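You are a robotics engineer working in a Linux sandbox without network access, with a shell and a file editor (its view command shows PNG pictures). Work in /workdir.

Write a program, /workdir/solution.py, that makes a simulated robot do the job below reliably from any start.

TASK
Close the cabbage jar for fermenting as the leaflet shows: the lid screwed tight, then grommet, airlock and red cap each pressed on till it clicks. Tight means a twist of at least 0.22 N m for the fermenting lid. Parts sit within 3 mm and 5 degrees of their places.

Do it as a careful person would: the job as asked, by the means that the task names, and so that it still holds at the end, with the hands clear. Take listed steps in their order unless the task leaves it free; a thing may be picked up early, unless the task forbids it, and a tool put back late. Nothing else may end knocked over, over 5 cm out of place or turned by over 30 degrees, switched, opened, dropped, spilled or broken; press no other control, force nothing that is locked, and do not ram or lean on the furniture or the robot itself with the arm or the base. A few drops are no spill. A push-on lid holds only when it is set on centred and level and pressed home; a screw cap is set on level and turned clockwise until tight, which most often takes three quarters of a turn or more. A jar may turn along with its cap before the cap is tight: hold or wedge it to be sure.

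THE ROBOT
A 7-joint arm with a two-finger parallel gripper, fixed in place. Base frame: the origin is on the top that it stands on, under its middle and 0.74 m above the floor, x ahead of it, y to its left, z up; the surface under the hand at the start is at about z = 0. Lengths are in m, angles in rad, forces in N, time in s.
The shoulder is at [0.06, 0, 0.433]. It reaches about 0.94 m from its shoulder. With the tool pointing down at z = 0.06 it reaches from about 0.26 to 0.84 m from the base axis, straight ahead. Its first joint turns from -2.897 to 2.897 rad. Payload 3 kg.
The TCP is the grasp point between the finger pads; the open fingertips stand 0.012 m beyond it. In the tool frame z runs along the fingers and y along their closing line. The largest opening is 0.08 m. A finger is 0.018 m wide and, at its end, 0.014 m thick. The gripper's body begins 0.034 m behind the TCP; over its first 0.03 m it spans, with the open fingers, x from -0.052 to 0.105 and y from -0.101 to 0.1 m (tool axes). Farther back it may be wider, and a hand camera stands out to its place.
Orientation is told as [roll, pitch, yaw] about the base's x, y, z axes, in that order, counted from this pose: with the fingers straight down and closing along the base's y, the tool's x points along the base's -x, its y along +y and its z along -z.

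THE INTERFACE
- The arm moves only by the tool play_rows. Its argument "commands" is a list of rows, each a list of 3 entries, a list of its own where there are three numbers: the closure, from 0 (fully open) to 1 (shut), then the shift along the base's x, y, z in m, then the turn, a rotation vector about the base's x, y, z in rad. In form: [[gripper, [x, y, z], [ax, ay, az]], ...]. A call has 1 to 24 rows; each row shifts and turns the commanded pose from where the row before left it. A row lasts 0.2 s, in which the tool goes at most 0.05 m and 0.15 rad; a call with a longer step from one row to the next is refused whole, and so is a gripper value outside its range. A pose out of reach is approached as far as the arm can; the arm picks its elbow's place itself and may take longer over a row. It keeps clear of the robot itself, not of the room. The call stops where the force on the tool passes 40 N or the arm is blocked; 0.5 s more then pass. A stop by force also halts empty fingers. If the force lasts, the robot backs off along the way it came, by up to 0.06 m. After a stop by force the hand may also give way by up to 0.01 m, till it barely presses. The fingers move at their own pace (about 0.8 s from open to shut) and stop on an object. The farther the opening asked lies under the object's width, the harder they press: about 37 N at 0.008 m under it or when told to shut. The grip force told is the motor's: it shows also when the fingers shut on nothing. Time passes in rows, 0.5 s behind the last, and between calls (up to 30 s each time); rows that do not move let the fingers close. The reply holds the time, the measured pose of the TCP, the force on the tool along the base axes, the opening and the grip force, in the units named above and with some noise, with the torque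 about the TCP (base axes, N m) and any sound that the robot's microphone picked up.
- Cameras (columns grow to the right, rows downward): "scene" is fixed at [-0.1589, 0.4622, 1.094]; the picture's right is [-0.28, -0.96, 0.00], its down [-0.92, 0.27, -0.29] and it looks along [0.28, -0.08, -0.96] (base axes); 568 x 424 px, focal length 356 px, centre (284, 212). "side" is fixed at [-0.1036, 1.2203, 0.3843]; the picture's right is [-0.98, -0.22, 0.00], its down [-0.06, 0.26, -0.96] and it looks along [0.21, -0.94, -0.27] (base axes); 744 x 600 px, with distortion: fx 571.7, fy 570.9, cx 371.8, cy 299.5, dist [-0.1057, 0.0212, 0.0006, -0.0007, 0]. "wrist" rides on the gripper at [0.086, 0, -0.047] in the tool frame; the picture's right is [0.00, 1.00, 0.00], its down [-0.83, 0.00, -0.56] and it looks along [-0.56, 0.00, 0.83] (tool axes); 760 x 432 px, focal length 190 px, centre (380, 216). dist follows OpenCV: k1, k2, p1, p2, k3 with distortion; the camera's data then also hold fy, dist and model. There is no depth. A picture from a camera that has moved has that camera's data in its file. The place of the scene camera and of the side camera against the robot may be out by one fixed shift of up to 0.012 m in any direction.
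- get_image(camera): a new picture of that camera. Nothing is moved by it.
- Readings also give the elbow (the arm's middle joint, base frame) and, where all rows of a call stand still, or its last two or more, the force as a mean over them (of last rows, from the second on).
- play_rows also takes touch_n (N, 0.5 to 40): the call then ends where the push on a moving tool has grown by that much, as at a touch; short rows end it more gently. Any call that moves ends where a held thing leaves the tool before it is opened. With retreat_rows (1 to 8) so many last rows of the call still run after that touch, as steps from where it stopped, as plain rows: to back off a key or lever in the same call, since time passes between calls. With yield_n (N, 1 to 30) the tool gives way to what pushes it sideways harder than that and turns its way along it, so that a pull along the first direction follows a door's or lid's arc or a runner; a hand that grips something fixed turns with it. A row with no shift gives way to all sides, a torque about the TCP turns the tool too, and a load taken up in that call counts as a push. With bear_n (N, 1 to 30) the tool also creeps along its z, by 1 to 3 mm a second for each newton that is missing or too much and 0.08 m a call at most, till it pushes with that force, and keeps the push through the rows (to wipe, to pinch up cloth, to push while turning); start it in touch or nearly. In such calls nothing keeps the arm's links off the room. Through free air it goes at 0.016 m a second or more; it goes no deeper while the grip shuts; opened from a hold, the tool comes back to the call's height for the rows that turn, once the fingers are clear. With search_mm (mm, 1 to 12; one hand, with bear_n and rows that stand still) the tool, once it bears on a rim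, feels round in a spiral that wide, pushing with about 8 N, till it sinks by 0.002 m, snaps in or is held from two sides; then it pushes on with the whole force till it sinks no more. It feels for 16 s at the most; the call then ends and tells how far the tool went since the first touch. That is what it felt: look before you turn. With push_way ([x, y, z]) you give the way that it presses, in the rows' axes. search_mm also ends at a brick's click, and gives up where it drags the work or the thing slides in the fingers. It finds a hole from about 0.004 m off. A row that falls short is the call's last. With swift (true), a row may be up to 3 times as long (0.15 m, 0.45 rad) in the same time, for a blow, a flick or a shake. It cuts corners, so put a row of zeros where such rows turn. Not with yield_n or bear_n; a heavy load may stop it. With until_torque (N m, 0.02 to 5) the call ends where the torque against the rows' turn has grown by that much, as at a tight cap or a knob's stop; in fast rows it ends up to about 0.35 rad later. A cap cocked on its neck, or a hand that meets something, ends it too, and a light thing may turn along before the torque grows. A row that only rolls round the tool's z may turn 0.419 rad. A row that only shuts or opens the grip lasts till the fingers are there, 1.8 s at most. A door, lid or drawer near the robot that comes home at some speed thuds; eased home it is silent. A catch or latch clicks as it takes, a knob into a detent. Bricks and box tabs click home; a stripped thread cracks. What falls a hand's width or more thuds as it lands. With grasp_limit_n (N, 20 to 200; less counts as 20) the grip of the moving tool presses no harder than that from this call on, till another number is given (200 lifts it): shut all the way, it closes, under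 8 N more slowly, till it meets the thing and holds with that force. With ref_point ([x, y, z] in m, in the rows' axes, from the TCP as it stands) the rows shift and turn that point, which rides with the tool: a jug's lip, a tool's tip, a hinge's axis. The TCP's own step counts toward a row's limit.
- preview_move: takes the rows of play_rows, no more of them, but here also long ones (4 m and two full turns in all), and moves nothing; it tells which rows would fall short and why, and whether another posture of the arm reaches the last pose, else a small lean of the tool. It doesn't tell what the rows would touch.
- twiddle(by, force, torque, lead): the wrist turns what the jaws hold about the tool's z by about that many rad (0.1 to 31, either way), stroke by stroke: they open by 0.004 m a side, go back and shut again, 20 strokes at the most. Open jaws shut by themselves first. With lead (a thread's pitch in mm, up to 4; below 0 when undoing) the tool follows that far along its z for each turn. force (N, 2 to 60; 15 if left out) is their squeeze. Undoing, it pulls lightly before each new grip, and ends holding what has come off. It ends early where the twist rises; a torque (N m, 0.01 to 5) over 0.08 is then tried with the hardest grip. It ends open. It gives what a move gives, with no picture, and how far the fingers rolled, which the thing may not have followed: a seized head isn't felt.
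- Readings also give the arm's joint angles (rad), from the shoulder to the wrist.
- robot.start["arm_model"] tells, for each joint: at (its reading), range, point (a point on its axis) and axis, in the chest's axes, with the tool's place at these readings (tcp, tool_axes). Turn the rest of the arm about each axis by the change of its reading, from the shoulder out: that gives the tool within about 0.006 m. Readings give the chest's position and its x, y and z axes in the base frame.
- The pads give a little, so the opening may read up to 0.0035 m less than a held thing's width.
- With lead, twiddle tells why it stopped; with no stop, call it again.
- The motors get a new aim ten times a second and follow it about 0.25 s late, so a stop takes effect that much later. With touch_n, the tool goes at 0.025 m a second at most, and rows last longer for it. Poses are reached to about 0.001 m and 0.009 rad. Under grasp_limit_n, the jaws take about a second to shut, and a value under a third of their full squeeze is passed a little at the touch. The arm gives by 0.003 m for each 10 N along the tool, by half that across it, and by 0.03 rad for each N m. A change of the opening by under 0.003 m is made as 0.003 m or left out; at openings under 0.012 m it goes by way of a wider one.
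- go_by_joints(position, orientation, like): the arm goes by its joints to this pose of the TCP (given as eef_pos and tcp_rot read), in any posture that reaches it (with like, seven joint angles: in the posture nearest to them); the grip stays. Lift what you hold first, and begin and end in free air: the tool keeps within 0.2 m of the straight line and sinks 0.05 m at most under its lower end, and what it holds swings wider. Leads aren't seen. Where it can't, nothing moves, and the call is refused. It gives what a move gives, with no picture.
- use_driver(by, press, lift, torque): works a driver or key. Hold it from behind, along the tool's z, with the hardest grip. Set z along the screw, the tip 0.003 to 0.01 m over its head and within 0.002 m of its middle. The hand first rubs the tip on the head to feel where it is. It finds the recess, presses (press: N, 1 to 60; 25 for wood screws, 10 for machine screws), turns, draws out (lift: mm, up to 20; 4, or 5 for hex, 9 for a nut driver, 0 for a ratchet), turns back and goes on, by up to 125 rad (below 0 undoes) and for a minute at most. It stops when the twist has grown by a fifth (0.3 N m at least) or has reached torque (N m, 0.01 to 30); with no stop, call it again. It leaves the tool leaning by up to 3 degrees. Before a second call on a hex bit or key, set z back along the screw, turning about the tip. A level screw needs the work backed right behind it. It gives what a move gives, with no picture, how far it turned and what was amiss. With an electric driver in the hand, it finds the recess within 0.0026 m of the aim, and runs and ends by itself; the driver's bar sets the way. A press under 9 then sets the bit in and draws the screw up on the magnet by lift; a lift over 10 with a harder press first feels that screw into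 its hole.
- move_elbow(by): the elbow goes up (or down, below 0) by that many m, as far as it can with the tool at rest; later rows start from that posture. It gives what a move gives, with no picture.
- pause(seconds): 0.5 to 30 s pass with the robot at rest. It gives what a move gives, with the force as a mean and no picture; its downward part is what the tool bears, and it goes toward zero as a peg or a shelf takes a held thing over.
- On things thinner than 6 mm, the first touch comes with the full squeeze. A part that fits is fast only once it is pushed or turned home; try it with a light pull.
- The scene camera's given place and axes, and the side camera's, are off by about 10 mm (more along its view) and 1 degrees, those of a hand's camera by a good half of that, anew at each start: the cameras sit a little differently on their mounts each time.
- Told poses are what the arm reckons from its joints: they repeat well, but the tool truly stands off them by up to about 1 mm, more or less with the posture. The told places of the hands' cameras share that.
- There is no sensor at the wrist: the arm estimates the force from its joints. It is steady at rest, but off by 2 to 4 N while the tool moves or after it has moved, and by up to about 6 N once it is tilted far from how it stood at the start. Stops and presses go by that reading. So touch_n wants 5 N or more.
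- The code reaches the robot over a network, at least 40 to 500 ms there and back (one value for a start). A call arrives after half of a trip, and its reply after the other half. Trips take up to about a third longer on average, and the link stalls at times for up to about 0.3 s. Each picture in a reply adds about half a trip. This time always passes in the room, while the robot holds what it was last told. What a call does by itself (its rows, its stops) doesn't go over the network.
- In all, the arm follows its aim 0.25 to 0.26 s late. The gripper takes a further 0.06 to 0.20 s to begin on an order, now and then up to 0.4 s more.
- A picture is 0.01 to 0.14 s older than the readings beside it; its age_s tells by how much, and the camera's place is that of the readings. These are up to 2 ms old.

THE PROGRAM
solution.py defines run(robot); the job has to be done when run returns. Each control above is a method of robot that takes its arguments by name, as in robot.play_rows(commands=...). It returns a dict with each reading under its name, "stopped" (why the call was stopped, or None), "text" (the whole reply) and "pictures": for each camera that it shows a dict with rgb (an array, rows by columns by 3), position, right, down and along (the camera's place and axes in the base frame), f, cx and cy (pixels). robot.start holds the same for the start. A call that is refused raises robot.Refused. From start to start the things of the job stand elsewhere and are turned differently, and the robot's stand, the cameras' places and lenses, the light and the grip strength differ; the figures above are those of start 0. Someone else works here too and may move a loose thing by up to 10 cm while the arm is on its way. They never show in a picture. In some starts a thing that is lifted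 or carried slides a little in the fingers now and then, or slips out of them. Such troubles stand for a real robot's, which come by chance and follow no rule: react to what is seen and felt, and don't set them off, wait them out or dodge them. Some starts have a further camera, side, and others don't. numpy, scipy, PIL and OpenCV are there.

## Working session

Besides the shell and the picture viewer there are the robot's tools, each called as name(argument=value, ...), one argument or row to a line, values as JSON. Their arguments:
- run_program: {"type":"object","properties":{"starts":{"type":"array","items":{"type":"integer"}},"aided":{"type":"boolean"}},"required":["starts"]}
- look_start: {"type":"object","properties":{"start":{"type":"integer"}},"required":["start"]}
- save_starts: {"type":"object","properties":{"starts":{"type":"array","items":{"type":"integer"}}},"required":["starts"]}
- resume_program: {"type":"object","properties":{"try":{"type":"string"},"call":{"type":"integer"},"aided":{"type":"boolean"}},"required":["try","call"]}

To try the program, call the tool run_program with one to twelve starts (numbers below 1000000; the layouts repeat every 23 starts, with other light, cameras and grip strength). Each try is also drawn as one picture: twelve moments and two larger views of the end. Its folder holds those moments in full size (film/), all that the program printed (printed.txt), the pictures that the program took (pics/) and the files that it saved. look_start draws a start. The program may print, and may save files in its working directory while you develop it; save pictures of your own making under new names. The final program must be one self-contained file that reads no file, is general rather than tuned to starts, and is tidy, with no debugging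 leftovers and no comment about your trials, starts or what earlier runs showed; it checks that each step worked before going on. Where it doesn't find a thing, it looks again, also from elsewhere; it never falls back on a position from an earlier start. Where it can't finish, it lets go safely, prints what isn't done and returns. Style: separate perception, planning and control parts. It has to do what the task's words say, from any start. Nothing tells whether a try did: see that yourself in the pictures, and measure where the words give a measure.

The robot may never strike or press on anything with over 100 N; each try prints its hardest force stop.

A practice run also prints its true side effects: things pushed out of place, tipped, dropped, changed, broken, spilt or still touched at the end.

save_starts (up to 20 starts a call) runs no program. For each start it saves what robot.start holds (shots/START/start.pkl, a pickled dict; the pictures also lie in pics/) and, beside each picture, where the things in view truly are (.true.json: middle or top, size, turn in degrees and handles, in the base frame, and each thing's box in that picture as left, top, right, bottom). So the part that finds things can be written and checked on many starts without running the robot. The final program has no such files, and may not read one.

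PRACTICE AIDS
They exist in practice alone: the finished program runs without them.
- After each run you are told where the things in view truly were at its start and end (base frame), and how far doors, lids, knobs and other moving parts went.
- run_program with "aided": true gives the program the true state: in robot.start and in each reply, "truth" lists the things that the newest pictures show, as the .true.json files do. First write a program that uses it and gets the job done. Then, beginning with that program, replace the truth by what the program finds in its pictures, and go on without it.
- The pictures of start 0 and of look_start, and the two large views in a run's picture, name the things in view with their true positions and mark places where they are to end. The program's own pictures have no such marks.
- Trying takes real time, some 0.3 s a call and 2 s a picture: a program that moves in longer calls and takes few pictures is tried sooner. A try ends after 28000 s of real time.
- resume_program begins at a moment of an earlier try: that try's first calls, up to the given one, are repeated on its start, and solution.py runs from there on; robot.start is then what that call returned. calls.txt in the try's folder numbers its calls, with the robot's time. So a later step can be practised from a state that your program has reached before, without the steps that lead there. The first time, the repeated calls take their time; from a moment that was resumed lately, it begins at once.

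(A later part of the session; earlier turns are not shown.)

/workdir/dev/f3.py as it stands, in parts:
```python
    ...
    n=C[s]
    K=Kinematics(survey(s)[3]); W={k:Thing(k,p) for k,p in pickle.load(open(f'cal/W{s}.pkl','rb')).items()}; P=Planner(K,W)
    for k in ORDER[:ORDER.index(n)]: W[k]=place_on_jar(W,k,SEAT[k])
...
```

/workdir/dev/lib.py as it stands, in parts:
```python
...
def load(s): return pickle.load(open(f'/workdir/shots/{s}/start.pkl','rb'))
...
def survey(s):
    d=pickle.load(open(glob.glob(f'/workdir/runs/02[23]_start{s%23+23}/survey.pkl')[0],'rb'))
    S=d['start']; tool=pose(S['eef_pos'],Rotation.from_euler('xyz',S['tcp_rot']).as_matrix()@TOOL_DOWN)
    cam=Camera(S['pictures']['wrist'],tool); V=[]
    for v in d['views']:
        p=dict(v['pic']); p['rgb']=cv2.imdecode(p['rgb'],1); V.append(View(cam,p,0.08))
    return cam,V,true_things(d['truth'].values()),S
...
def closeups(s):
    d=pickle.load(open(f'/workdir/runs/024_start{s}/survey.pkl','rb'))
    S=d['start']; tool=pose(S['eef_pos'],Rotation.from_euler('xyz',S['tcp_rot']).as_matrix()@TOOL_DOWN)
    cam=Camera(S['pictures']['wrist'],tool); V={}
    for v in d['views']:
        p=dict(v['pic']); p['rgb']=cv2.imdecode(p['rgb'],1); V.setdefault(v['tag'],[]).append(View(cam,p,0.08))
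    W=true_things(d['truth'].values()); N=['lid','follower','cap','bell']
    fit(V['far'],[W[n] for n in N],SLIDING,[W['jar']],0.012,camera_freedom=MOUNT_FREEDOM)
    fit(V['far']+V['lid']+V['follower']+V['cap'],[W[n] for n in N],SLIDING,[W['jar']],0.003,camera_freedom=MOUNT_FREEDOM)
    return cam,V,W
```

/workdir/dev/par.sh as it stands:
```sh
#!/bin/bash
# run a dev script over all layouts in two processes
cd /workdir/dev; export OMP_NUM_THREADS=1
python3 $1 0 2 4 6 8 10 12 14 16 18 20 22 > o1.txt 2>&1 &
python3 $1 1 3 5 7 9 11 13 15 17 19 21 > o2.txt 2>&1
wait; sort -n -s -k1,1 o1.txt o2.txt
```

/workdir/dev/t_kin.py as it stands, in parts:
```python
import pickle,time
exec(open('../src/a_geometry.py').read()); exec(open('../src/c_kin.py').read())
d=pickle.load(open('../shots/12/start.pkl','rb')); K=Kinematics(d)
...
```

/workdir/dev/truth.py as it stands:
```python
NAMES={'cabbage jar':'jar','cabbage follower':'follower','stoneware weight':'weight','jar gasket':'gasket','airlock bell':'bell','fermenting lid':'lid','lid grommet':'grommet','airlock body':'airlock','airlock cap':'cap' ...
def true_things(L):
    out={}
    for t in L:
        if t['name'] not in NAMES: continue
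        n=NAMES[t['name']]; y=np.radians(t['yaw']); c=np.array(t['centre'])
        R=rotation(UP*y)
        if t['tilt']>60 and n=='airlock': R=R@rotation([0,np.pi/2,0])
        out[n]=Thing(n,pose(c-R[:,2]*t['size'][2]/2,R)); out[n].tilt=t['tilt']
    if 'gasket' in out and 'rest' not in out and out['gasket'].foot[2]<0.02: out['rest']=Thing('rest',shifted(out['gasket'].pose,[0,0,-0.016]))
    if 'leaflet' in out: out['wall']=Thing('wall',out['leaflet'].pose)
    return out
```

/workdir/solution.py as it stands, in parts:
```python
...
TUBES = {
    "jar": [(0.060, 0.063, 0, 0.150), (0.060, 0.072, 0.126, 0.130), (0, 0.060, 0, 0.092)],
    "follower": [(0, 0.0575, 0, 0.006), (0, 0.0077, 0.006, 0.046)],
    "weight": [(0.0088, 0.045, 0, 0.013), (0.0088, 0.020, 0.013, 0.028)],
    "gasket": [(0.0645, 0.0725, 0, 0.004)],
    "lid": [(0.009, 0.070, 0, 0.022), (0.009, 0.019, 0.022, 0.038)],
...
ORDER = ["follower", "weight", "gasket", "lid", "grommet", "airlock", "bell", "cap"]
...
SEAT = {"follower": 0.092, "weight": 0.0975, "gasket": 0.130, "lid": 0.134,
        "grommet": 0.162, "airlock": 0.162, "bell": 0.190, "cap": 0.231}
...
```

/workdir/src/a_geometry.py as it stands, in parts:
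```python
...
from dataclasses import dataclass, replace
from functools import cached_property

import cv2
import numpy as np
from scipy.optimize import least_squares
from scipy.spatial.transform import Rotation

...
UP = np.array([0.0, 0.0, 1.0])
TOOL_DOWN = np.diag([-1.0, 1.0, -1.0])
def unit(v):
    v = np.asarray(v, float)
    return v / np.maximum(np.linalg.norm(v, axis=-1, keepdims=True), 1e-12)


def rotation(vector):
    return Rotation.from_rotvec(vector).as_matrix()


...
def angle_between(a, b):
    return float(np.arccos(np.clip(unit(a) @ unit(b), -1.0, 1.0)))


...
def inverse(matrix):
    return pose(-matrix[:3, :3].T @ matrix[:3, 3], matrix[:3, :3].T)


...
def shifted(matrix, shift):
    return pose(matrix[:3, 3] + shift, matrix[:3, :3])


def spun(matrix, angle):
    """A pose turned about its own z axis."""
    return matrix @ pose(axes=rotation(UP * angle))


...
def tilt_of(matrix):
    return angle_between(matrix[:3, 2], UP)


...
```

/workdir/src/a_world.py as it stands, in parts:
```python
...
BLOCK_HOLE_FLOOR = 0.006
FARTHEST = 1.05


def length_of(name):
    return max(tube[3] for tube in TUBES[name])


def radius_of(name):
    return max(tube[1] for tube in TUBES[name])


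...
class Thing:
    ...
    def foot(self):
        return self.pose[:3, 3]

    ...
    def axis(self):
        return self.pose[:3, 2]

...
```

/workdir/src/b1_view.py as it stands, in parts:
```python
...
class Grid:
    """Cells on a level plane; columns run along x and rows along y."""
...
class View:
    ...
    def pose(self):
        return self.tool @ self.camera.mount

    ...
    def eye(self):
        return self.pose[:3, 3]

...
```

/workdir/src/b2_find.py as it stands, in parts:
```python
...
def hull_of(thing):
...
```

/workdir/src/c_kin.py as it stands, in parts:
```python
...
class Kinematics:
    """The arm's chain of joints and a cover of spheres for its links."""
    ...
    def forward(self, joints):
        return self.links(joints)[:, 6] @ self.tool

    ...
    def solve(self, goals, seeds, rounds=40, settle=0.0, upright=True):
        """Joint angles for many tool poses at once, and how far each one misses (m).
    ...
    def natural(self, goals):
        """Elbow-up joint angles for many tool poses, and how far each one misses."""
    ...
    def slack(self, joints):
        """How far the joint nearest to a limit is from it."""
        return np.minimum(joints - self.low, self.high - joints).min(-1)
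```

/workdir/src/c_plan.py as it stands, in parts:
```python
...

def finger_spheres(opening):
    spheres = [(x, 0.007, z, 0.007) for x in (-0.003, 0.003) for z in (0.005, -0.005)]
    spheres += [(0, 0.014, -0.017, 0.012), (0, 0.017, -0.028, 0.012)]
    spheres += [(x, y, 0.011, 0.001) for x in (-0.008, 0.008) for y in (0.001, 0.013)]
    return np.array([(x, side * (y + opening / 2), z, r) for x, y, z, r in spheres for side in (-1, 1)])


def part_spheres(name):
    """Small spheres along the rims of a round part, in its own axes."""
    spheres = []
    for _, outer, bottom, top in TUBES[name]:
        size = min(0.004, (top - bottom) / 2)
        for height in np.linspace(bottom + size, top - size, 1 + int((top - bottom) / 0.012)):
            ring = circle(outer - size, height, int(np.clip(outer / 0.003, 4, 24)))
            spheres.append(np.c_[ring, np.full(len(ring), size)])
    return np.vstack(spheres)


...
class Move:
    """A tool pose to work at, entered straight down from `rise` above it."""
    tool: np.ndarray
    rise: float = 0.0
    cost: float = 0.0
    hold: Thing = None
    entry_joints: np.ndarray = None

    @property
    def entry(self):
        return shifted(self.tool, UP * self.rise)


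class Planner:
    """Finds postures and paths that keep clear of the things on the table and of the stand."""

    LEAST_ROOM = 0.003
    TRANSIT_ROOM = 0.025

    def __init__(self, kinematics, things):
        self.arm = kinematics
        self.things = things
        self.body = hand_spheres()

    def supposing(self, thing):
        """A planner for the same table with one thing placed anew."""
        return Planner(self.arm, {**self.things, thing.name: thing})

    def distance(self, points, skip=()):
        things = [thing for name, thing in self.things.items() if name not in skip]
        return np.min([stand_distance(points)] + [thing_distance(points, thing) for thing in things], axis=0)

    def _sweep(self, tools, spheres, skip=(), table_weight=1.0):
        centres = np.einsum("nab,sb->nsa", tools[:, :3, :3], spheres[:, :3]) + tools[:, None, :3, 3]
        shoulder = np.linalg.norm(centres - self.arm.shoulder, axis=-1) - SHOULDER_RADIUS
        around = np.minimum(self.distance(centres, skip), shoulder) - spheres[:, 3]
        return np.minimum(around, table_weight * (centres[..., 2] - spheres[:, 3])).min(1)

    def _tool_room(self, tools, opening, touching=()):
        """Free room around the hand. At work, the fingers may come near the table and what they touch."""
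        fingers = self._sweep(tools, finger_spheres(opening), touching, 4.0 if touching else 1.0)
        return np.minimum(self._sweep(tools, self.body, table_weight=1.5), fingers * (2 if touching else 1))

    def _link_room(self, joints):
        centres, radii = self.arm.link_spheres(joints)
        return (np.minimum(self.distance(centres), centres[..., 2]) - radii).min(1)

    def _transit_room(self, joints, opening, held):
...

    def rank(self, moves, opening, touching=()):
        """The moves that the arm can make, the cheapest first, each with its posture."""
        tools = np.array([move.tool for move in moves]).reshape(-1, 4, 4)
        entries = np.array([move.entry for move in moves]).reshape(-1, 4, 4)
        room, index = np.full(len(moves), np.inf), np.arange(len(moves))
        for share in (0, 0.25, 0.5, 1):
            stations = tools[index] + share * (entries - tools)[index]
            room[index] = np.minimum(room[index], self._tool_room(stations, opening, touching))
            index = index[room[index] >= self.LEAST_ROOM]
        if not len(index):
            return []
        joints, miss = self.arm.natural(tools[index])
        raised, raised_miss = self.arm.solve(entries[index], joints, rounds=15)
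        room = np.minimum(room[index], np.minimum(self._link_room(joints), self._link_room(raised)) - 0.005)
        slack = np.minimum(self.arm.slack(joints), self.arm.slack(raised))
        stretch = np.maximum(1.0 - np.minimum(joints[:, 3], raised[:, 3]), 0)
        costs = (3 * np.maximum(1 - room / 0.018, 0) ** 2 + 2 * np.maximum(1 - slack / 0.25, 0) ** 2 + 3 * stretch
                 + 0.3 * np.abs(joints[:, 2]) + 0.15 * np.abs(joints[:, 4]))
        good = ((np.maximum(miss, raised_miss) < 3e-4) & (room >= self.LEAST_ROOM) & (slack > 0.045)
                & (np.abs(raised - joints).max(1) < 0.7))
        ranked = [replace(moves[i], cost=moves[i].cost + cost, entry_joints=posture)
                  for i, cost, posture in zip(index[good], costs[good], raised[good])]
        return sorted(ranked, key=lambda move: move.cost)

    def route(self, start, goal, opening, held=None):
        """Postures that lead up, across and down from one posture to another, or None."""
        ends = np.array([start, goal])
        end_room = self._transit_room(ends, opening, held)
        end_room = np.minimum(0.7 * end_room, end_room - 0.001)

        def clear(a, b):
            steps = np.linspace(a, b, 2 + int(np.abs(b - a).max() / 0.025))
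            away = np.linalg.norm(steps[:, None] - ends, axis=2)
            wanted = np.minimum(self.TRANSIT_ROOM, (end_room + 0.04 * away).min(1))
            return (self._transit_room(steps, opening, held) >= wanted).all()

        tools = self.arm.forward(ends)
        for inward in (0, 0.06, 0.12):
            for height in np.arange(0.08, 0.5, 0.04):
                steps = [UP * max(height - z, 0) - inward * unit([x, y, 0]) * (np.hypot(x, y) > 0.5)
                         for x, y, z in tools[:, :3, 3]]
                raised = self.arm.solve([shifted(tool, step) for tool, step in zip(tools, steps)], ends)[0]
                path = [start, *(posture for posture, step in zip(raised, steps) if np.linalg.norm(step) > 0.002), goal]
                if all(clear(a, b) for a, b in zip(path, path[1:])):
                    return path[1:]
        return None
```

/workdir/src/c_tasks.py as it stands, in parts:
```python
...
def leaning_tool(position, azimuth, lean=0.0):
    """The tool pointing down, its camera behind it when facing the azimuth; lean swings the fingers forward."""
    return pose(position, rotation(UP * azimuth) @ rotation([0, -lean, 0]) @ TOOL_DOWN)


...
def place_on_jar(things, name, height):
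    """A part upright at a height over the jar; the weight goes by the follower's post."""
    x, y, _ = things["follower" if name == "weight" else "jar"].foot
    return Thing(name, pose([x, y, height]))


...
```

```bash
cd /workdir/dev && cat > f4.py <<'E'
from lib import *
C={20:'airlock',9:'grommet'}
R=np.radians
for s in map(int,sys.argv[1:]):
    if s not in C: continue
    n=C[s]
    K=Kinematics(survey(s)[3]); W={k:Thing(k,p) for k,p in pickle.load(open(f'cal/W{s}.pkl','rb')).items()}; P=Planner(K,W)
    print(s,np.round(K.low,2),np.round(K.high,2))
    for k in ORDER[:ORDER.index(n)]: W[k]=place_on_jar(W,k,SEAT[k])
    t=W[n]; rng=np.random.default_rng(0)
    for drop in ((),('airlock',)) if n=='grommet' else ((),):
      for k in drop: del W[k]
      for maxskew in (0,20,45):
        lo=np.array([-150,0.008,0,-maxskew,-180,-1.2,-2]) if n=='airlock' else np.array([-60,.02,0,-maxskew,-180,-1.2,-2])
        hi=np.array([150,0.07,0.007,maxskew,180,1.2,2]) if n=='airlock' else np.array([60,.022,0.003,maxskew,180,1.2,2])
        def ev(X):
            T=np.array([spun(t.pose,R(a))@pose(UP*al,rotation([R(sk),0,0]))@leaning_tool([0,0,0],0,R(l))@pose(-UP*b) for l,al,b,sk,a,_,_ in X])
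            room=np.min([P._tool_room(T+pose(UP*h)-np.eye(4),(0.05 if n=='airlock' else 0.038)+maxskew*.0005,(n,)) for h in (0,.02,.04,.07)],0)
            sc=room.copy(); Q=np.zeros((len(X),7)); ok=room>-0.01; sl=np.zeros(len(X))
            if ok.any():
                q,m=K.natural(T[ok]); q[:,2]+=X[ok,5]; q[:,0]-=X[ok,5]*.7; q[:,4]+=X[ok,6]; q,m=K.solve(T[ok],q,settle=0.05,upright=False); Q[ok]=q; sl[ok]=K.slack(q)
                sc[ok]=np.minimum(np.minimum(room[ok],P._link_room(q)),0.05*K.slack(q))-m
            sc[~ok]-=0.2
            return sc,room,sl,Q
        X=rng.uniform(lo,hi,(8000,7))
        for it in range(10):
            sc,room,sl,Q=ev(X); o=np.argsort(-sc)[:40]; B=X[o]
            X=np.vstack([B,np.clip(np.repeat(B,15,0)+rng.normal(0,1,(600,7))*(hi-lo)*[.02,.1,.3,.1,.02,.1,.1]*.8**it,lo,hi)])
        i=o[0]; print(s,drop,maxskew,'score %.4f room %.4f slack %.2f'%(sc[i],room[i],sl[i]),np.round(B[0,:5],3).tolist(),np.round(Q[i],2),flush=True)
E
./par.sh f4.py
```

```text
9 [-2.86 -1.73 -2.86  0.1  -2.86 -0.58 -3.65] [2.86 1.73 2.86 3.04 2.86 3.12 2.08]
9 () 0 score 0.0068 room 0.0068 slack 0.46 [-50.462, 0.021, 0.0, 0.0, 119.298] [ 0.75  0.97 -0.56  2.58 -2.3   0.58  0.72]
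9 () 20 score 0.0064 room 0.0064 slack 0.44 [-56.176, 0.022, 0.003, 4.426, 114.644] [ 0.54  0.87 -0.4   2.59 -2.01  0.76  0.37]
9 () 45 score 0.0068 room 0.0068 slack 0.15 [24.629, 0.021, 0.001, -8.625, 11.55] [-2.25  1.4   0.71  2.65 -2.71  0.72  0.55]
9 ('airlock',) 0 score 0.0116 room 0.0116 slack 0.24 [29.311, 0.021, 0.003, 0.0, 3.434] [-0.13  0.66 -0.27  2.65  2.62  0.72 -3.  ]
9 ('airlock',) 20 score 0.0102 room 0.0102 slack 0.25 [27.03, 0.021, 0.003, 5.096, -1.962] [-2.2   1.35  0.7   2.59 -2.61  0.53  0.84]
9 ('airlock',) 45 score 0.0114 room 0.0114 slack 0.23 [-44.863, 0.021, 0.002, -6.994, 126.064] [ 0.32  0.78 -0.35  2.68 -2.63  0.86  0.68]
20 [-2.86 -1.73 -2.86  0.1  -2.86 -0.58 -3.65] [2.86 1.73 2.86 3.04 2.86 3.12 2.08]
20 () 0 score 0.0077 room 0.0077 slack 0.27 [89.133, 0.062, 0.007, 0.0, 18.206] [ 0.11  0.67  0.28  2.77 -2.06  0.57 -0.99]
20 () 20 score 0.0119 room 0.0119 slack 0.35 [90.124, 0.045, 0.007, -11.08, 14.781] [ 0.5   0.66 -0.05  2.68 -2.16  0.27 -1.  ]
20 () 45 score 0.0085 room 0.0087 slack 0.17 [107.474, 0.07, 0.003, -11.597, 3.801] [ 0.7   0.72 -0.27  2.87 -0.78 -0.15 -2.42]
```

```bash
cd /workdir && python3 - <<'E'
s=open('src/c_plan.py').read()
i=s.index('def finger_spheres'); j=s.index('def part_spheres')
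s=s[:i]+'''def finger_spheres(openings):
    """For each opening, rows of x, y, z, radius that cover both fingers."""
    spheres = [(x, 0.007, z, 0.007) for x in (-0.003, 0.003) for z in (0.005, -0.005)]
    spheres += [(0, 0.014, -0.017, 0.012), (0, 0.017, -0.028, 0.012)]
    spheres += [(x, y, 0.011, 0.001) for x in (-0.008, 0.008) for y in (0.001, 0.013)]
    finger = spheres + np.reshape(openings, (-1, 1, 1)) * (0, 0.5, 0, 0)
    return np.hstack([finger, finger * (1, -1, 1, 1)])


'''+s[j:]
s=s.replace('''    tool: np.ndarray
    rise: float = 0.0
    cost: float = 0.0
    hold: Thing = None
    entry_joints: np.ndarray = None
''','''    tool: np.ndarray
    opening: float
    rise: float = 0.0
    cost: float = 0.0
    hold: object = None
    entry_joints: np.ndarray = None
''')
s=s.replace('''    TRANSIT_ROOM = 0.025
''','''    TRANSIT_ROOM = 0.025
    # Changes of the seven joints that lead from the usual posture to one with the wrist swung round.
    SWINGS = [(0, 0, 0, 0, roll, 0.6, -roll) for roll in (-2.6, -1.8, 1.8, 2.6)]
''')
s=s.replace('''centres = np.einsum("nab,sb->nsa", tools[:, :3, :3], spheres[:, :3]) + tools[:, None, :3, 3]''','''centres = spheres[..., :3] @ tools[:, :3, :3].transpose(0, 2, 1) + tools[:, None, :3, 3]''')
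s=s.replace('shoulder) - spheres[:, 3]','shoulder) - spheres[..., 3]').replace('(centres[..., 2] - spheres[:, 3])','(centres[..., 2] - spheres[..., 3])')
s=s.replace('def _tool_room(self, tools, opening, touching=())','def _tool_room(self, tools, openings, touching=())').replace('finger_spheres(opening), touching','finger_spheres(openings), touching')
i=s.index('    def rank('); j=s.index('    def route(')
s=s[:i]+'''    def rank(self, moves, touching=(), swing=False):
        """The moves that the arm can make, the cheapest first, each with its posture."""
        moves, room = np.array(moves, object), np.full(len(moves), np.inf)
        for share in (0, 0.25, 0.5, 1):
            if len(moves):
                tools = np.array([shifted(move.tool, UP * share * move.rise) for move in moves])
                room = np.minimum(room, self._tool_room(tools, [move.opening for move in moves], touching))
                moves, room = moves[room >= self.LEAST_ROOM], room[room >= self.LEAST_ROOM]
        if not len(moves):
            return []
        tools = [move.tool for move in moves]
        usual, miss = self.arm.natural(tools)
        ranked = self._feasible(moves, room, usual, miss)
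        for change in self.SWINGS if swing else ():
            joints, miss = self.arm.solve(tools, usual + change, settle=0.1, upright=False)
            ranked += self._feasible(moves, room, joints, miss, surcharge=1.0)
        return sorted(ranked, key=lambda move: move.cost)

    def _feasible(self, moves, room, joints, miss, surcharge=0.0):
        raised, raised_miss = self.arm.solve([move.entry for move in moves], joints, rounds=15)
        room = np.minimum(room, np.minimum(self._link_room(joints), self._link_room(raised)) - 0.005)
        slack = np.minimum(self.arm.slack(joints), self.arm.slack(raised))
        stretch = np.maximum(1.0 - np.minimum(joints[:, 3], raised[:, 3]), 0)
        costs = (3 * np.maximum(1 - room / 0.018, 0) ** 2 + 2 * np.maximum(1 - slack / 0.25, 0) ** 2 + 3 * stretch
                 + 0.3 * np.abs(joints[:, 2]) + 0.15 * np.abs(joints[:, 4]) + surcharge)
        good = ((np.maximum(miss, raised_miss) < 3e-4) & (room >= self.LEAST_ROOM) & (slack > 0.045)
                & (np.abs(raised - joints).max(1) < 0.7))
        return [replace(move, cost=move.cost + cost, entry_joints=posture)
                for move, cost, posture in zip(moves[good], costs[good], raised[good])]

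'''+s[j:]
open('src/c_plan.py','w').write(s)
E
cat > src/c_tasks.py <<'E'
@dataclass(frozen=True)
class Handling:
    """How a part is handled."""
    width: float         # across the grip
    squeeze: float       # how far the jaws are asked to go under that; soft and thin parts are held gently
    tips: float          # height of the fingertips over the part's lower end
    let_go: float        # height of that end over the table when it is let go on the jar
    pressing: float = 0  # opening with which the fingertips press it home


HANDLING = {
    "follower": Handling(0.0155, 0.02, 0.025, 0.092),
    "weight": Handling(0.040, 0.02, 0.017, 0.0975),
    "gasket": Handling(0.007, 0.02, -0.005, 0.156),
    "lid": Handling(0.038, 0.02, 0.025, 0.140),
    "grommet": Handling(0.025, 0.004, 0.009, 0.163, pressing=0.012),
    "airlock": Handling(0.036, 0.003, 0.056, 0.163, pressing=0.022),
    "bell": Handling(0.021, 0.003, 0.026, 0.215),
    "cap": Handling(0.042, 0.003, 0.003, 0.233, pressing=0.014),
}
GASKET_MIDLINE = 0.0685
FINGERTIP, HALF_FINGER = 0.012, 0.009
SPARE, NARROW_SPARE = 0.020, 0.012
PICK_RISE = 0.07
EASY_COST, DETOUR_COST = 2.0, 1.0


def leaning_tool(position, azimuth, lean=0.0):
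    """The tool pointing down, its camera behind it when facing the azimuth; lean swings the fingers forward."""
    return pose(position, rotation(UP * azimuth) @ rotation([0, -lean, 0]) @ TOOL_DOWN)


def stands_upright(thing):
    return tilt_of(thing.pose) < 0.6


@dataclass(eq=False)
class Hold:
    """A way to hold a part: the tool's pose in the part's axes and the width between the pads."""
    tool: np.ndarray
    width: float


def holds_from_above(name, leans):
    """Holds on an upright part by its sides, or on the gasket by its wall."""
    holds = {}
    for lean in np.radians(leans):
        height = HANDLING[name].tips + 0.006 * np.cos(lean) + HALF_FINGER * abs(np.sin(lean))
        for side in (-GASKET_MIDLINE, GASKET_MIDLINE) if name == "gasket" else (0,):
            tool = leaning_tool([0, side, height], 0, lean) @ pose(UP * (0.006 - FINGERTIP))
            holds[Hold(tool, HANDLING[name].width)] = 2 * abs(lean)
    return holds


def holds_across(name, leans, shares, depth, skew=0.0):
    """Holds across a lying part, with the fingertips so deep beyond its axis."""
    width = HANDLING[name].width / np.cos(skew) + 2 * HALF_FINGER * abs(np.tan(skew))
    return {Hold(pose(UP * share * length_of(name), rotation([skew, 0, 0]))
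                 @ leaning_tool((0, 0, 0), 0, side * lean) @ pose(UP * (depth - FINGERTIP)), width): 2 * abs(skew)
            for lean in np.radians(leans) for share in shares for side in (-1, 1)}


def holds_lengthwise():
    """Holds on the lying airlock by the two ends of its cup, above the stem."""
    _, _, bottom, top = TUBES["airlock"][1]
    return {Hold(pose([-0.020, 0, (bottom + top) / 2], [[0, 0, 1], [side, 0, 0], [0, side, 0]]), top - bottom): 0.5
            for side in (-1, 1)}


def working_holds(thing):
    """Holds, each with a cost, that are exact enough to put a part on the jar."""
    if stands_upright(thing):
        return holds_from_above(thing.name, [0, -8, 8, -15, 15, -25, 25, -35, 35, -45, 45])
    depth = min(FINGERTIP, 0.6 * radius_of(thing.name))
    return holds_across(thing.name, [40, 50, 60, 70, 80, 90], [0.64, 0.74, 0.84], depth)


def fetching_holds(thing):
    """Holds, each with a cost, that only serve to fetch a part from an awkward place."""
    if stands_upright(thing):
        return holds_from_above(thing.name, range(-55, 56, 5))
    holds = holds_lengthwise() if thing.name == "airlock" else {}
    for skew in np.radians([0, -15, 15, -30, 30]):
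        holds |= holds_across(thing.name, [45, 60, 75, 90, 105, 120, 135], [0.45, 0.64, 0.82], 0.005, skew)
    return holds


def moves_with(holds, place, rise, spare=SPARE):
    """Moves at which a held part has a given place, turned any way about its axis."""
    moves = []
    for angle in np.radians(np.arange(0, 360, 10)):
        turned = spun(place, angle)
        for hold, cost in holds.items():
            tool = turned @ hold.tool
            if tool[2, 2] < 0.2 and abs(tool[2, 1]) < 0.4:
                moves.append(Move(tool, min(hold.width + spare, 0.08), rise, cost + 3 * abs(tool[2, 1]), hold))
    return moves


def stacked_before(name):
    return ["jar"] + ORDER[:ORDER.index(name)]


def place_on_jar(things, name, height):
    """A part upright at a height over the jar; the weight goes by the follower's post."""
    x, y, _ = things["follower" if name == "weight" else "jar"].foot
    return Thing(name, pose([x, y, height]))


def plan_settings(planner, name, holds):
    """Ranked moves that bring a held part to its place on the jar."""
    stack = stacked_before(name)
    placed = place_on_jar(planner.things, name, HANDLING[name].let_go)
    top = max(SEAT.get(below, 0) + length_of(below) for below in stack)
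    moves = moves_with(holds, placed.pose, max(top + 0.022 - placed.foot[2], 0.025))
    return planner.supposing(placed).rank(moves, stack + [name])


def onward_costs(planner, thing):
    """What the setting on the jar costs with each working hold that allows one."""
    return {move.hold: move.cost for move in reversed(plan_settings(planner, thing.name, working_holds(thing)))}


def plan_grips(planner, thing):
    """Ranked grips on a part, and whether they lead straight to the jar rather than to a free spot."""
    direct = planner.rank(moves_with(onward_costs(planner, thing), thing.pose, PICK_RISE), [thing.name])
    if direct and direct[0].cost < EASY_COST:
        return direct, True
    moves = moves_with(fetching_holds(thing), thing.pose, PICK_RISE, NARROW_SPARE)
    fetching = planner.rank(moves, [thing.name])
    if not fetching or fetching[0].cost > 2 * EASY_COST:
        fetching = planner.rank(moves, [thing.name], swing=True)
    if direct and (not fetching or direct[0].cost < fetching[0].cost + DETOUR_COST):
        return direct, True
    return fetching, False


def free_spots(planner, thing, known_table):
    """Roomy points in easy reach, between points that are known to be on the table."""
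    outline = cv2.convexHull(np.array(known_table)[:, :2].astype(np.float32))
    points = Grid((0.3, 0), 0.6, 0.02).points(0).reshape(-1, 3)
    points = points[[cv2.pointPolygonTest(outline, (float(x), float(y)), False) > 0 for x, y, _ in points]]
    low = planner.distance(points + UP * 0.01) - np.hypot(*(hull_of(thing) - thing.middle)[:, :2].T).max()
    reach = np.linalg.norm((points - planner.arm.shoulder)[:, :2], axis=1)
    worth = np.minimum(low, 0.04) + np.minimum(planner.distance(points + UP * 0.1), 0.14) - 0.25 * np.abs(reach - 0.48)
    spots = []
    for index in np.argsort(-worth):
        if low[index] > 0.012 and all(np.linalg.norm(points[index] - spot) > 0.06 for spot in spots):
            spots.append(points[index])
    return spots[:8]


def plan_set_down(planner, thing, hold, known_table):
    """Ranked moves that set a fetched part down, just as it rested, where it is easily taken anew."""
    onward, found = onward_costs(planner, thing), []
    level = 0.0 if thing.name == "gasket" or stands_upright(thing) else thing.foot[2]
    centred = shifted(thing.pose, UP * level - thing.middle * (1, 1, 0) - UP * thing.foot[2])
    for spot in free_spots(planner, thing, known_table):
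        places = [pose(spot, rotation(UP * angle)) @ centred for angle in np.radians(np.arange(0, 360, 20))]
        moves = [Move(place @ hold.tool, min(hold.width + NARROW_SPARE, 0.08), PICK_RISE) for place in places]
        for move in planner.rank(moves)[:3 if stands_upright(thing) else None]:
            there = Thing(thing.name, move.tool @ inverse(hold.tool))
            regrips = planner.supposing(there).rank(moves_with(onward, there.pose, PICK_RISE), [thing.name])
            found += [replace(move, cost=move.cost + regrip.cost) for regrip in regrips[:1]]
        if found and min(move.cost for move in found) < EASY_COST / 2:
            break
    return sorted(found, key=lambda move: move.cost)


E
sed -i 's/for move in planner.rank(moves)\[:3/for move in planner.rank(moves, [thing.name])[:3/' src/c_tasks.py
cat > dev/feas.py <<'E'
from lib import *
for s in map(int,sys.argv[1:]):
    K=Kinematics(survey(s)[3]); W={n:Thing(n,p) for n,p in pickle.load(open(f'cal/W{s}.pkl','rb')).items()}; P=Planner(K,W); out=[]; t0=time.time()
    table=[t.foot for n,t in W.items() if n!='wall']; q=K.natural(leaning_tool([.45,0,.35],0))[0][0]
    def go(ms,op,held=None):
        global q
        for k,m in enumerate(ms[:8]):
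            p=P.route(q,m.entry_joints,op or m.opening,held)
            if p: q=m.entry_joints; return m,('' if k==0 else f'(route{k})')
        return ms[0],'(NOROUTE)'
    for n in ORDER:
        o=''
        for _ in range(3):
            g,direct=plan_grips(P,W[n])
            if not g: o+='NONE'; break
            m,r=go(g,0); lean=np.degrees(angle_between(m.tool[:3,2],-UP)); t=W.pop(n); held=Thing(n,inverse(m.hold.tool))
            o+='%.1f'%m.cost+(' L%d'%round(lean) if lean>1 else '')+(' w%d'%(m.hold.width*1000) if m.hold.width!=HANDLING[n].width else '')+(' SW' if abs(m.entry_joints[4])>1.6 else '')+r
            if not direct:
                h=Hold(inverse(t.pose)@m.tool,m.hold.width); d=plan_set_down(P,t,h,table)
                if not d: o+=' NOSPOT'; break
                m2,r=go(d,h.width,Thing(n,inverse(h.tool))); W[n]=Thing(n,m2.tool@inverse(h.tool)); o+=r+' >%.1f> '%m2.cost
            else: m2,r=go(plan_settings(P,n,{m.hold:0}),m.hold.width,held); o+=r; break
        if 'N' in o or '(' in o or '>' in o or m.cost>1.5: out.append(n[:3]+' '+o)
        W[n]=place_on_jar(W,n,SEAT[n])
    print(s,' | '.join(out),f'{time.time()-t0:.0f}s',flush=True)
E
dev/par.sh feas.py
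```

```text
0 air 2.6 L45 w51(route3)(NOROUTE) >0.0> 0.0 | cap 0.3(route1) 11s
1 wei 1.4 L30 >0.5> 0.5 7s
2 wei 1.7 L45 >0.6> 0.6 | air 0.4 L30 >0.0> 0.0 9s
3 wei 1.8 L35 >0.5> 0.5 | air 0.7 L40 w60 >0.2> 0.2 9s
4 fol 1.2 L30 >0.7> 0.7 | air 1.7 L45 w51 >0.0> 0.0 9s
5 air 0.6 L50 w60 >0.2> 0.2 8s
6 wei 0.9 L25 >0.5> 0.5 7s
7 fol 1.9 L40 >0.2> 0.2 7s
8 air 0.1 L45 >0.0> 0.0 8s
9 gro 5.0 L45 SW(NOROUTE) >0.0> 0.0 | bel 1.6 L25 13s
10 wei 1.1 L25 >0.6> 0.6 | air 1.9 L10 7s
11 wei 1.2 L30 >0.5> 0.5 7s
12 wei 2.1 L35 >0.5> 0.5 | air 0.0 >0.2> 0.2 11s
13 air 1.7 L40 6s
14 air 0.4 L30 >0.0> 0.0 | bel 1.1 L25(route1) 9s
15 wei 1.4 L30 >0.7> 0.5 | air 0.0 >0.0> 0.0 11s
16 fol 1.3 L35 >0.6> 0.6 L8 | wei 1.0 L25 >0.9> 0.9 L8 9s
17 fol 1.2 L30 >0.9> 0.9 L8 | wei 1.1 L30 >0.9> 0.7 | air 0.6 L10 w60 >0.1> 0.1 13s
18  6s
19 air 0.4 >0.0> 0.0 9s
20 air 3.3 w42 SW >0.0> 0.0 9s
21  6s
22  6s
```

```bash
cd /workdir/dev && cat > f5.py <<'E'
from lib import *
for s,n in ((0,'airlock'),(9,'grommet'),(0,'cap'),(14,'bell')):
    K=Kinematics(survey(s)[3]); W={k:Thing(k,p) for k,p in pickle.load(open(f'cal/W{s}.pkl','rb')).items()}; P=Planner(K,W)
    for k in ORDER[:ORDER.index(n)]: W[k]=place_on_jar(W,k,SEAT[k])
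    g,d=plan_grips(P,W[n]); m=g[0]; q=m.entry_joints; print(s,n,len(g),np.round(q,2),np.round(m.entry[:3,3],3),np.round(m.tool[:3,2],2),np.round(m.tool[:3,0],2))
    for h in (0,.03,.06,.1,.15,.2,.3):
        r,miss=K.solve(shifted(m.entry,UP*h),q); T=K.forward(r)
        print('  ',h,np.round(r[0],2),'miss %.3f tool %.3f link %.3f'%(miss[0],P._tool_room(T,m.opening)[0],P._link_room(r)[0]))
E
python3 f5.py
```

```text
0 airlock 12 [-0.38  0.4   0.08  2.87  0.12  0.66  0.02] [ 0.207 -0.03   0.093] [-0.64  0.3  -0.71] [-0.64  0.3   0.71]
   0 [-0.38  0.4   0.08  2.87  0.12  0.66  0.02] miss 0.000 tool 0.029 link 0.103
   0.03 [-0.38  0.26  0.08  2.91  0.12  0.76  0.02] miss 0.000 tool 0.032 link 0.103
   0.06 [-0.39  0.12  0.09  2.94  0.13  0.87  0.03] miss 0.000 tool 0.032 link 0.103
   0.1 [-0.39 -0.07  0.09  2.97  0.13  1.03  0.03] miss 0.000 tool 0.032 link 0.104
   0.15 [-0.39 -0.29  0.09  2.97  0.12  1.24  0.04] miss 0.000 tool 0.012 link 0.118
   0.2 [-0.39 -0.47  0.09  2.95  0.12  1.45  0.05] miss 0.000 tool -0.009 link 0.094
   0.3 [-0.39 -0.7   0.07  2.81  0.11  1.81  0.07] miss 0.000 tool 0.002 link 0.028
9 grommet 8 [ 1.05  0.86 -0.86  2.68 -2.59  0.32  0.95] [ 0.34  -0.129  0.094] [ 0.35 -0.61 -0.71] [ 0.35 -0.61  0.71]
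   0 [ 1.05  0.86 -0.86  2.68 -2.59  0.32  0.95] miss 0.000 tool 0.009 link 0.066
   0.03 [ 1.14  0.79 -0.99  2.73 -2.62  0.27  0.91] miss 0.000 tool 0.005 link 0.066
   0.06 [ 1.26  0.74 -1.14  2.77 -2.65  0.21  0.86] miss 0.000 tool 0.006 link 0.066
   0.1 [ 1.44  0.71 -1.38  2.81 -2.69  0.12  0.81] miss 0.000 tool 0.029 link 0.066
   0.15 [ 1.66  0.72 -1.67  2.82 -2.77 -0.02  0.79] miss 0.000 tool 0.074 link 0.073
   0.2 [ 1.84  0.75 -1.93  2.81 -2.83 -0.17  0.73] miss 0.000 tool 0.055 link 0.093
   0.3 [ 1.97  0.88 -2.3   2.72 -2.83 -0.45  0.48] miss 0.000 tool 0.054 link 0.063
0 cap 38 [ 1.24  0.4   0.01  2.82 -0.    0.06 -3.11] [0.155 0.293 0.086] [-0.05 -0.13 -0.99] [ 0.34  0.93 -0.14]
   0 [ 1.24  0.4   0.01  2.82 -0.    0.06 -3.11] miss 0.000 tool 0.021 link 0.084
   0.03 [ 1.24  0.27  0.02  2.86 -0.    0.15 -3.11] miss 0.000 tool 0.023 link 0.099
   0.06 [ 1.23  0.13  0.02  2.89  0.01  0.26 -3.12] miss 0.000 tool 0.035 link 0.109
   0.1 [ 1.24 -0.04  0.02  2.92  0.02  0.41 -3.12] miss 0.000 tool 0.066 link 0.112
   0.15 [ 1.24 -0.24  0.02  2.92  0.02  0.6  -3.12] miss 0.000 tool 0.083 link 0.107
   0.2 [ 1.24 -0.41  0.02  2.89  0.02  0.8  -3.12] miss 0.000 tool 0.111 link 0.099
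   0.3 [ 1.24 -0.63  0.01  2.76  0.01  1.15 -3.12] miss 0.000 tool 0.141 link 0.094
14 bell 107 [-0.15  0.26  0.04  2.87  0.04  0.45 -3.12] [ 0.301 -0.023  0.111] [-0.42  0.07 -0.91] [ 0.89 -0.16 -0.42]
   0 [-0.15  0.26  0.04  2.87  0.04  0.45 -3.12] miss 0.000 tool 0.030 link 0.085
   0.03 [-0.15  0.12  0.04  2.9   0.04  0.56 -3.12] miss 0.000 tool 0.032 link 0.097
   0.06 [-0.15 -0.01  0.04  2.91  0.05  0.67 -3.12] miss 0.000 tool 0.039 link 0.111
   0.1 [-0.15 -0.17  0.04  2.92  0.05  0.83 -3.12] miss 0.000 tool 0.066 link 0.128
   0.15 [-0.15 -0.36  0.04  2.91  0.05  1.03 -3.11] miss 0.000 tool 0.089 link 0.124
   0.2 [-0.15 -0.5   0.04  2.86  0.04  1.22 -3.11] miss 0.000 tool 0.100 link 0.084
   0.3 [-0.15 -0.67  0.03  2.7   0.04  1.55 -3.11] miss 0.000 tool 0.098 link 0.043
```

```bash
cd /workdir && python3 - <<'E'
s=open('src/c_plan.py').read()
i=s.index('    def route(')
s=s[:i]+'''    def route(self, start, goal, opening, held=None):
        """Postures that lead up, across and down from one posture to another, or None."""
        ends = np.array([start, goal])
        tools = self.arm.forward(ends)
        outward = (tools[:, :3, 3] - self.arm.shoulder) * (1, 1, 0)
        end_room = self._transit_room(ends, opening, held)
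        for share, growth in ((0.7, 0.04), (0.3, 0.015)):
            for pull, height in product((0, 0.5, 1), np.arange(0.08, 0.5, 0.04)):
                steps = pull * (EASY_REACH * unit(outward) - outward) + np.outer(np.maximum(height - tools[:, 2, 3], 0), UP)
                vias = self.arm.solve([shifted(tool, step) for tool, step in zip(tools, steps)], ends)[0]
                path = [start, *vias[np.linalg.norm(steps, axis=1) > 0.002], goal]
                postures = np.vstack([np.linspace(a, b, 2 + int(np.abs(b - a).max() / 0.025)) for a, b in pairwise(path)])
                away = np.linalg.norm(postures[:, None] - ends, axis=2)
                wanted = (np.minimum(share * end_room, end_room - 0.001) + growth * away).min(1)
                if (self._transit_room(postures, opening, held) >= np.minimum(wanted, self.TRANSIT_ROOM)).all():
                    return path[1:]
        return None


'''
open('src/c_plan.py','w').write(s)
s=open('src/a_geometry.py').read()
s=s.replace('from functools import cached_property\n','from functools import cached_property\nfrom itertools import pairwise, product\n').replace('from scipy.optimize import least_squares\n','')
open('src/a_geometry.py','w').write(s)
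s=open('src/a_world.py').read()
s=s.replace('FARTHEST = 1.05\n','FARTHEST, EASY_REACH = 1.05, 0.47\n')
open('src/a_world.py','w').write(s)
s=open('src/c_tasks.py').read()
s=s.replace('''    worth = np.minimum(low, 0.04) + np.minimum(planner.distance(points + UP * 0.1), 0.14) - 0.25 * np.abs(reach - 0.48)''','''    high = planner.distance(points + UP * 0.1)
    worth = np.minimum(low, 0.04) + np.minimum(high, 0.14) - 0.25 * np.abs(reach - EASY_REACH)''')
open('src/c_tasks.py','w').write(s)
E
python3 --version; dev/par.sh feas.py | grep -E '\(|NO'
```

```text
Python 3.13.15
9 gro 5.0 L45 SW(NOROUTE) >0.0> 0.0 | bel 1.6 L25 19s
```

```bash
cd /workdir && python3 - <<'E'
s=open('src/c_plan.py').read()
i=s.index('    def route(')
s=s[:i]+'''    def _paths(self, ends):
        """Ways up, across and down between two postures: the plainest first, then some by a further posture."""
        tools = self.arm.forward(ends)
        outward = (tools[:, :3, 3] - self.arm.shoulder) * (1, 1, 0)
        paths = []
        for pull, height in product((0, 0.5, 1), np.arange(0.08, 0.5, 0.04)):
            steps = pull * (EASY_REACH * unit(outward) - outward) + np.outer((height - tools[:, 2, 3]).clip(0), UP)
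            vias = self.arm.solve([shifted(tool, step) for tool, step in zip(tools, steps)], ends)[0]
            paths.append(vias)
            yield [ends[0], *vias[np.linalg.norm(steps, axis=1) > 0.002], ends[1]]
        random = np.random.default_rng(0)
        for first, last in random.choice(paths, 100):
            middle = (first + last) / 2 + random.normal((0, -0.4, 0, -0.4, 0, 0, 0), 0.3)
            yield [ends[0], first, middle.clip(self.arm.low + 0.1, self.arm.high - 0.1), last, ends[1]]

    def route(self, start, goal, opening, held=None):
        """Postures that lead from one posture to another with room to spare, or None."""
        ends = np.array([start, goal])
        end_room = self._transit_room(ends, opening, held)
        for share, growth in ((0.7, 0.04), (0.3, 0.015)):
            for path in self._paths(ends):
                postures = np.vstack([np.linspace(a, b, 2 + int(np.abs(b - a).max() / 0.025)) for a, b in pairwise(path)])
                away = np.linalg.norm(postures[:, None] - ends, axis=2)
                wanted = (np.minimum(share * end_room, end_room - 0.001) + growth * away).min(1).clip(max=self.TRANSIT_ROOM)
                if all((self._transit_room(postures[i::5], opening, held) >= wanted[i::5]).all()
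                       for i in range(min(5, len(postures)))):
                    return path[1:]
        return None


'''
open('src/c_plan.py','w').write(s)
E
cd dev; python3 feas.py 9 20 0
```

```text
9 gro 5.0 L45 SW(NOROUTE) >0.0> 0.0 | bel 1.6 L25 14s
20 air 3.3 w42 SW >0.0> 0.0 8s
0 air 1.9 L45 w51 >0.0> 0.0 8s
```

```bash
cd /workdir/dev && cat > f5.py <<'E'
from lib import *
s,n=9,'grommet'
K=Kinematics(survey(s)[3]); W={k:Thing(k,p) for k,p in pickle.load(open(f'cal/W{s}.pkl','rb')).items()}; P=Planner(K,W)
for k in ORDER[:ORDER.index(n)]: W[k]=place_on_jar(W,k,SEAT[k])
g,d=plan_grips(P,W[n]); q0=K.natural(leaning_tool([.45,0,.35],0))[0][0]
for m in g: print(round(m.cost,1),np.round(m.entry_joints,2),P.route(q0,m.entry_joints,m.opening) is not None)
m=g[0]; held=Thing(n,inverse(m.tool)@W.pop(n).pose)
print(P.route(m.entry_joints,q0,0.025,held))
print(P._transit_room(m.entry_joints[None],0.025,held))
q1=K.solve(shifted(m.entry,UP*.15),m.entry_joints)[0][0]
print(np.round(P._transit_room(np.linspace(m.entry_joints,q1,12),0.025,held),3),np.round(P._transit_room(np.linspace(m.entry_joints,q1,12),m.opening,None),3))
E
python3 f5.py
```

```text
5.0 [ 1.05  0.86 -0.86  2.68 -2.59  0.32  0.95] True
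5.3 [ 1.2   1.   -0.87  2.67 -2.52  0.29  1.05] True
5.4 [ 1.15  0.96 -0.87  2.65 -2.72  0.26  1.19] True
5.6 [ 1.7   1.46 -0.67  2.69  2.58  0.34 -3.38] False
5.7 [ 1.73  1.48 -0.66  2.69  2.55  0.35 -3.33] False
5.7 [ 1.31  1.14 -0.86  2.63 -2.72  0.2   1.41] True
6.4 [ 1.75  1.51 -0.61  2.65  2.58  0.25 -3.3 ] False
6.5 [ 1.76  1.52 -0.61  2.66  2.57  0.26 -3.27] False
[array([ 1.0502714 ,  0.86362656, -0.86112111,  2.68319392, -2.59462096,
        0.32417052,  0.94702917]), array([ 1.21816771, -0.38693777, -0.25647456,  2.22482781, -1.12757039,
        0.57138115,  0.30497446]), array([-1.54078273e-04, -3.65186456e-01,  1.34910065e-06,  2.68376519e+00,
       -1.05142864e-05,  8.22918585e-01, -3.61378870e-04]), array([-1.54078273e-04, -3.65186456e-01,  1.34910065e-06,  2.68376519e+00,
       -1.05142864e-05,  8.22918585e-01, -3.61378870e-04])]
[0.00861295]
[ 0.009  0.006 -0.001 -0.003 -0.001  0.006  0.02   0.031  0.043  0.054
  0.064  0.073] [ 0.009  0.006 -0.003 -0.008 -0.004  0.005  0.02   0.033  0.045  0.056
  0.066  0.073]
```

```bash
cd /workdir && python3 - <<'E'
s=open('src/c_plan.py').read()
i=s.index('    def _paths('); j=s.index('    def route(')
s=s[:i]+'''    def _leg(self, joints, step):
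        """Postures, from the given one on, along which the tool makes a straight step."""
        tool, leg = self.arm.forward(joints)[0], [joints]
        count = int(np.ceil(np.linalg.norm(step) / 0.07 - 0.03))
        for number in range(1, count + 1):
            leg.append(self.arm.solve(shifted(tool, step * number / count), leg[-1], rounds=15)[0][0])
        return leg

    def _paths(self, ends):
        """Ways up, across and down between two postures: the plainest first, then some by a further posture."""
        places = self.arm.forward(ends)[:, :3, 3]
        outward = (places - self.arm.shoulder) * (1, 1, 0)
        legs = []
        for pull, height in product((0, 0.5, 1), np.arange(0.08, 0.5, 0.04)):
            steps = pull * (EASY_REACH * unit(outward) - outward) + np.outer((height - places[:, 2]).clip(0), UP)
            legs.append((self._leg(ends[0], steps[0]), self._leg(ends[1], steps[1])[::-1]))
            yield legs[-1][0] + legs[-1][1]
        random = np.random.default_rng(0)
        for up, down in legs * 3:
            middle = (up[-1] + down[0]) / 2 + random.normal((0, -0.4, 0, -0.4, 0, 0, 0), 0.3)
            yield up + [middle.clip(self.arm.low + 0.1, self.arm.high - 0.1)] + down

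'''+s[j:]
open('src/c_plan.py','w').write(s)
E
dev/par.sh feas.py | grep -E '\(|NO|rror|^9'
```

```text
9 gro 5.3 L50 SW(route1)(NOROUTE) >0.0> 0.0(NOROUTE) | bel 1.6 L25 32s
20 air 3.9 w42 SW(route2) >0.0> 0.0 18s
```

```bash
cd /workdir/dev && cat > f5.py <<'E'
from lib import *
for s,n in ((9,'grommet'),(20,'airlock')):
    K=Kinematics(survey(s)[3]); W={k:Thing(k,p) for k,p in pickle.load(open(f'cal/W{s}.pkl','rb')).items()}; P=Planner(K,W)
    for k in ORDER[:ORDER.index(n)]: W[k]=place_on_jar(W,k,SEAT[k])
    g,d=plan_grips(P,W[n]); q0=K.natural(leaning_tool([.45,0,.35],0))[0][0]
    for m in g[:4]:
        print(round(m.cost,1),np.round(m.entry_joints,2),P.route(q0,m.entry_joints,m.opening) is not None)
        L=np.array([K.solve(shifted(m.entry,UP*h),m.entry_joints)[0][0] for h in np.arange(0,.2,.0175)])
        print('   ',np.round(P._transit_room(L,m.opening,None),3),np.round(np.linalg.norm(L-L[0],axis=1),2))
E
python3 f5.py
```

```text
5.0 [ 1.05  0.86 -0.86  2.68 -2.59  0.32  0.95] True
    [0.009 0.011 0.003 0.006 0.009 0.019 0.033 0.049 0.066 0.07  0.063 0.057] [0.   0.11 0.23 0.35 0.49 0.63 0.77 0.91 1.04 1.17 1.29 1.41]
5.3 [ 1.2   1.   -0.87  2.67 -2.52  0.29  1.05] True
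    [0.012 0.013 0.004 0.006 0.009 0.018 0.033 0.049 0.062 0.065 0.06  0.054] [0.   0.1  0.2  0.31 0.42 0.54 0.67 0.79 0.91 1.03 1.15 1.26]
5.4 [ 1.15  0.96 -0.87  2.65 -2.72  0.26  1.19] True
    [0.009 0.011 0.003 0.006 0.009 0.019 0.033 0.049 0.066 0.07  0.063 0.057] [0.   0.1  0.2  0.31 0.42 0.55 0.69 0.83 0.98 1.13 1.26 1.39]
5.6 [ 1.7   1.46 -0.67  2.69  2.58  0.34 -3.38] True
    [0.009 0.011 0.003 0.006 0.009 0.019 0.033 0.049 0.066 0.07  0.063 0.057] [0.   0.08 0.16 0.25 0.34 0.44 0.54 0.66 0.79 0.95 1.15 1.39]
3.3 [ 0.13  0.41  0.1   2.79 -2.51  0.07 -0.97] False
    [0.007 0.01  0.022 0.036 0.052 0.054 0.059 0.052 0.045 0.04  0.034 0.029] [0.   0.16 0.41 0.86 1.22 1.54 2.38 1.69 1.4  1.32 1.27 1.23]
3.3 [ 0.03  0.41  0.16  2.81 -2.42  0.1  -1.11] False
    [0.007 0.01  0.022 0.03  0.052 0.054 0.059 0.052 0.045 0.04  0.034 0.029] [0.   0.17 0.45 1.2  1.8  1.71 2.54 1.67 1.42 1.35 1.32 1.29]
3.9 [ 0.07  0.41  0.16  2.83 -2.53  0.11 -0.97] True
    [0.015 0.018 0.027 0.04  0.055 0.056 0.047 0.039 0.032 0.026 0.021 0.017] [0.   0.15 0.38 0.91 1.4  1.82 1.9  1.37 1.23 1.22 1.22 1.21]
3.9 [-0.02  0.41  0.21  2.84 -2.46  0.13 -1.07] True
    [0.015 0.018 0.027 0.022 0.055 0.056 0.047 0.039 0.032 0.026 0.021 0.017] [0.   0.15 0.39 0.98 1.91 1.95 1.86 1.38 1.26 1.26 1.27 1.27]
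```

```bash
cd /workdir && python3 - <<'E'
s=open('src/c_plan.py').read()
i=s.index('    def _leg(')
s=s[:i]+'''    def route(self, start, goal, opening, held=None):
        """Postures that lead from one posture to another with room to spare, or None."""
        ends = np.array([start, goal])
        end_room = self._transit_room(ends, opening, held)
        end_room = np.minimum(0.7 * end_room, end_room - 0.001)

        def clear(a, b):
            postures = np.linspace(a, b, 4 + int(np.abs(b - a).max() / 0.025))
            away = np.linalg.norm(postures[:, None] - ends, axis=2)
            wanted = np.minimum((end_room + 0.035 * away).min(1), self.TRANSIT_ROOM)
            return all((self._transit_room(postures[i::4], opening, held) >= wanted[i::4]).all() for i in range(4))

        tools = self.arm.forward(ends)
        outward = (tools[:, :3, 3] - self.arm.shoulder) * (1, 1, 0)
        for pull, height in product((0, 0.5, 1), np.arange(0.08, 0.5, 0.04)):
            steps = pull * (EASY_REACH * unit(outward) - outward) + np.outer((height - tools[:, 2, 3]).clip(0), UP)
            raised = self.arm.solve([shifted(tool, step) for tool, step in zip(tools, steps)], ends)[0]
            path = [start, *raised[np.linalg.norm(steps, axis=1) > 0.002], goal]
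            if all(clear(a, b) for a, b in pairwise(path)):
                return path[1:]
        return self._explore(start, goal, clear)

    def _explore(self, start, goal, clear):
        """Grows a tree of clear paths from each end until the two meet."""
        random = np.random.default_rng(0)
        trees = [[[start]], [[goal]]]
        for round_ in range(400):
            grown, other = trees[round_ % 2], trees[1 - round_ % 2]
            aim = start + random.uniform() * (goal - start) + random.normal((0, -0.3, 0, -0.3, 0, 0, 0), 0.5)
            aim = aim.clip(self.arm.low + 0.1, self.arm.high - 0.1)
            branch = min(grown, key=lambda path: np.linalg.norm(path[-1] - aim))
            tip = branch[-1] + (aim - branch[-1]) * min(1, 0.6 / np.linalg.norm(aim - branch[-1]))
            if clear(branch[-1], tip):
                grown.append(branch + [tip])
                across = min(other, key=lambda path: np.linalg.norm(path[-1] - tip))
                if clear(tip, across[-1]):
                    path = grown[-1] + across[::-1]
                    return path[-2::-1] if round_ % 2 else path[1:]
        return None


'''
open('src/c_plan.py','w').write(s)
E
dev/par.sh feas.py | grep -E '\(|NO|rror|^9|^20'
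```

```text
9 gro 5.0 L45 SW >0.0> 0.0 | bel 1.6 L25 10s
20 air 3.3 w42 SW >0.0> 0.0 10s
```

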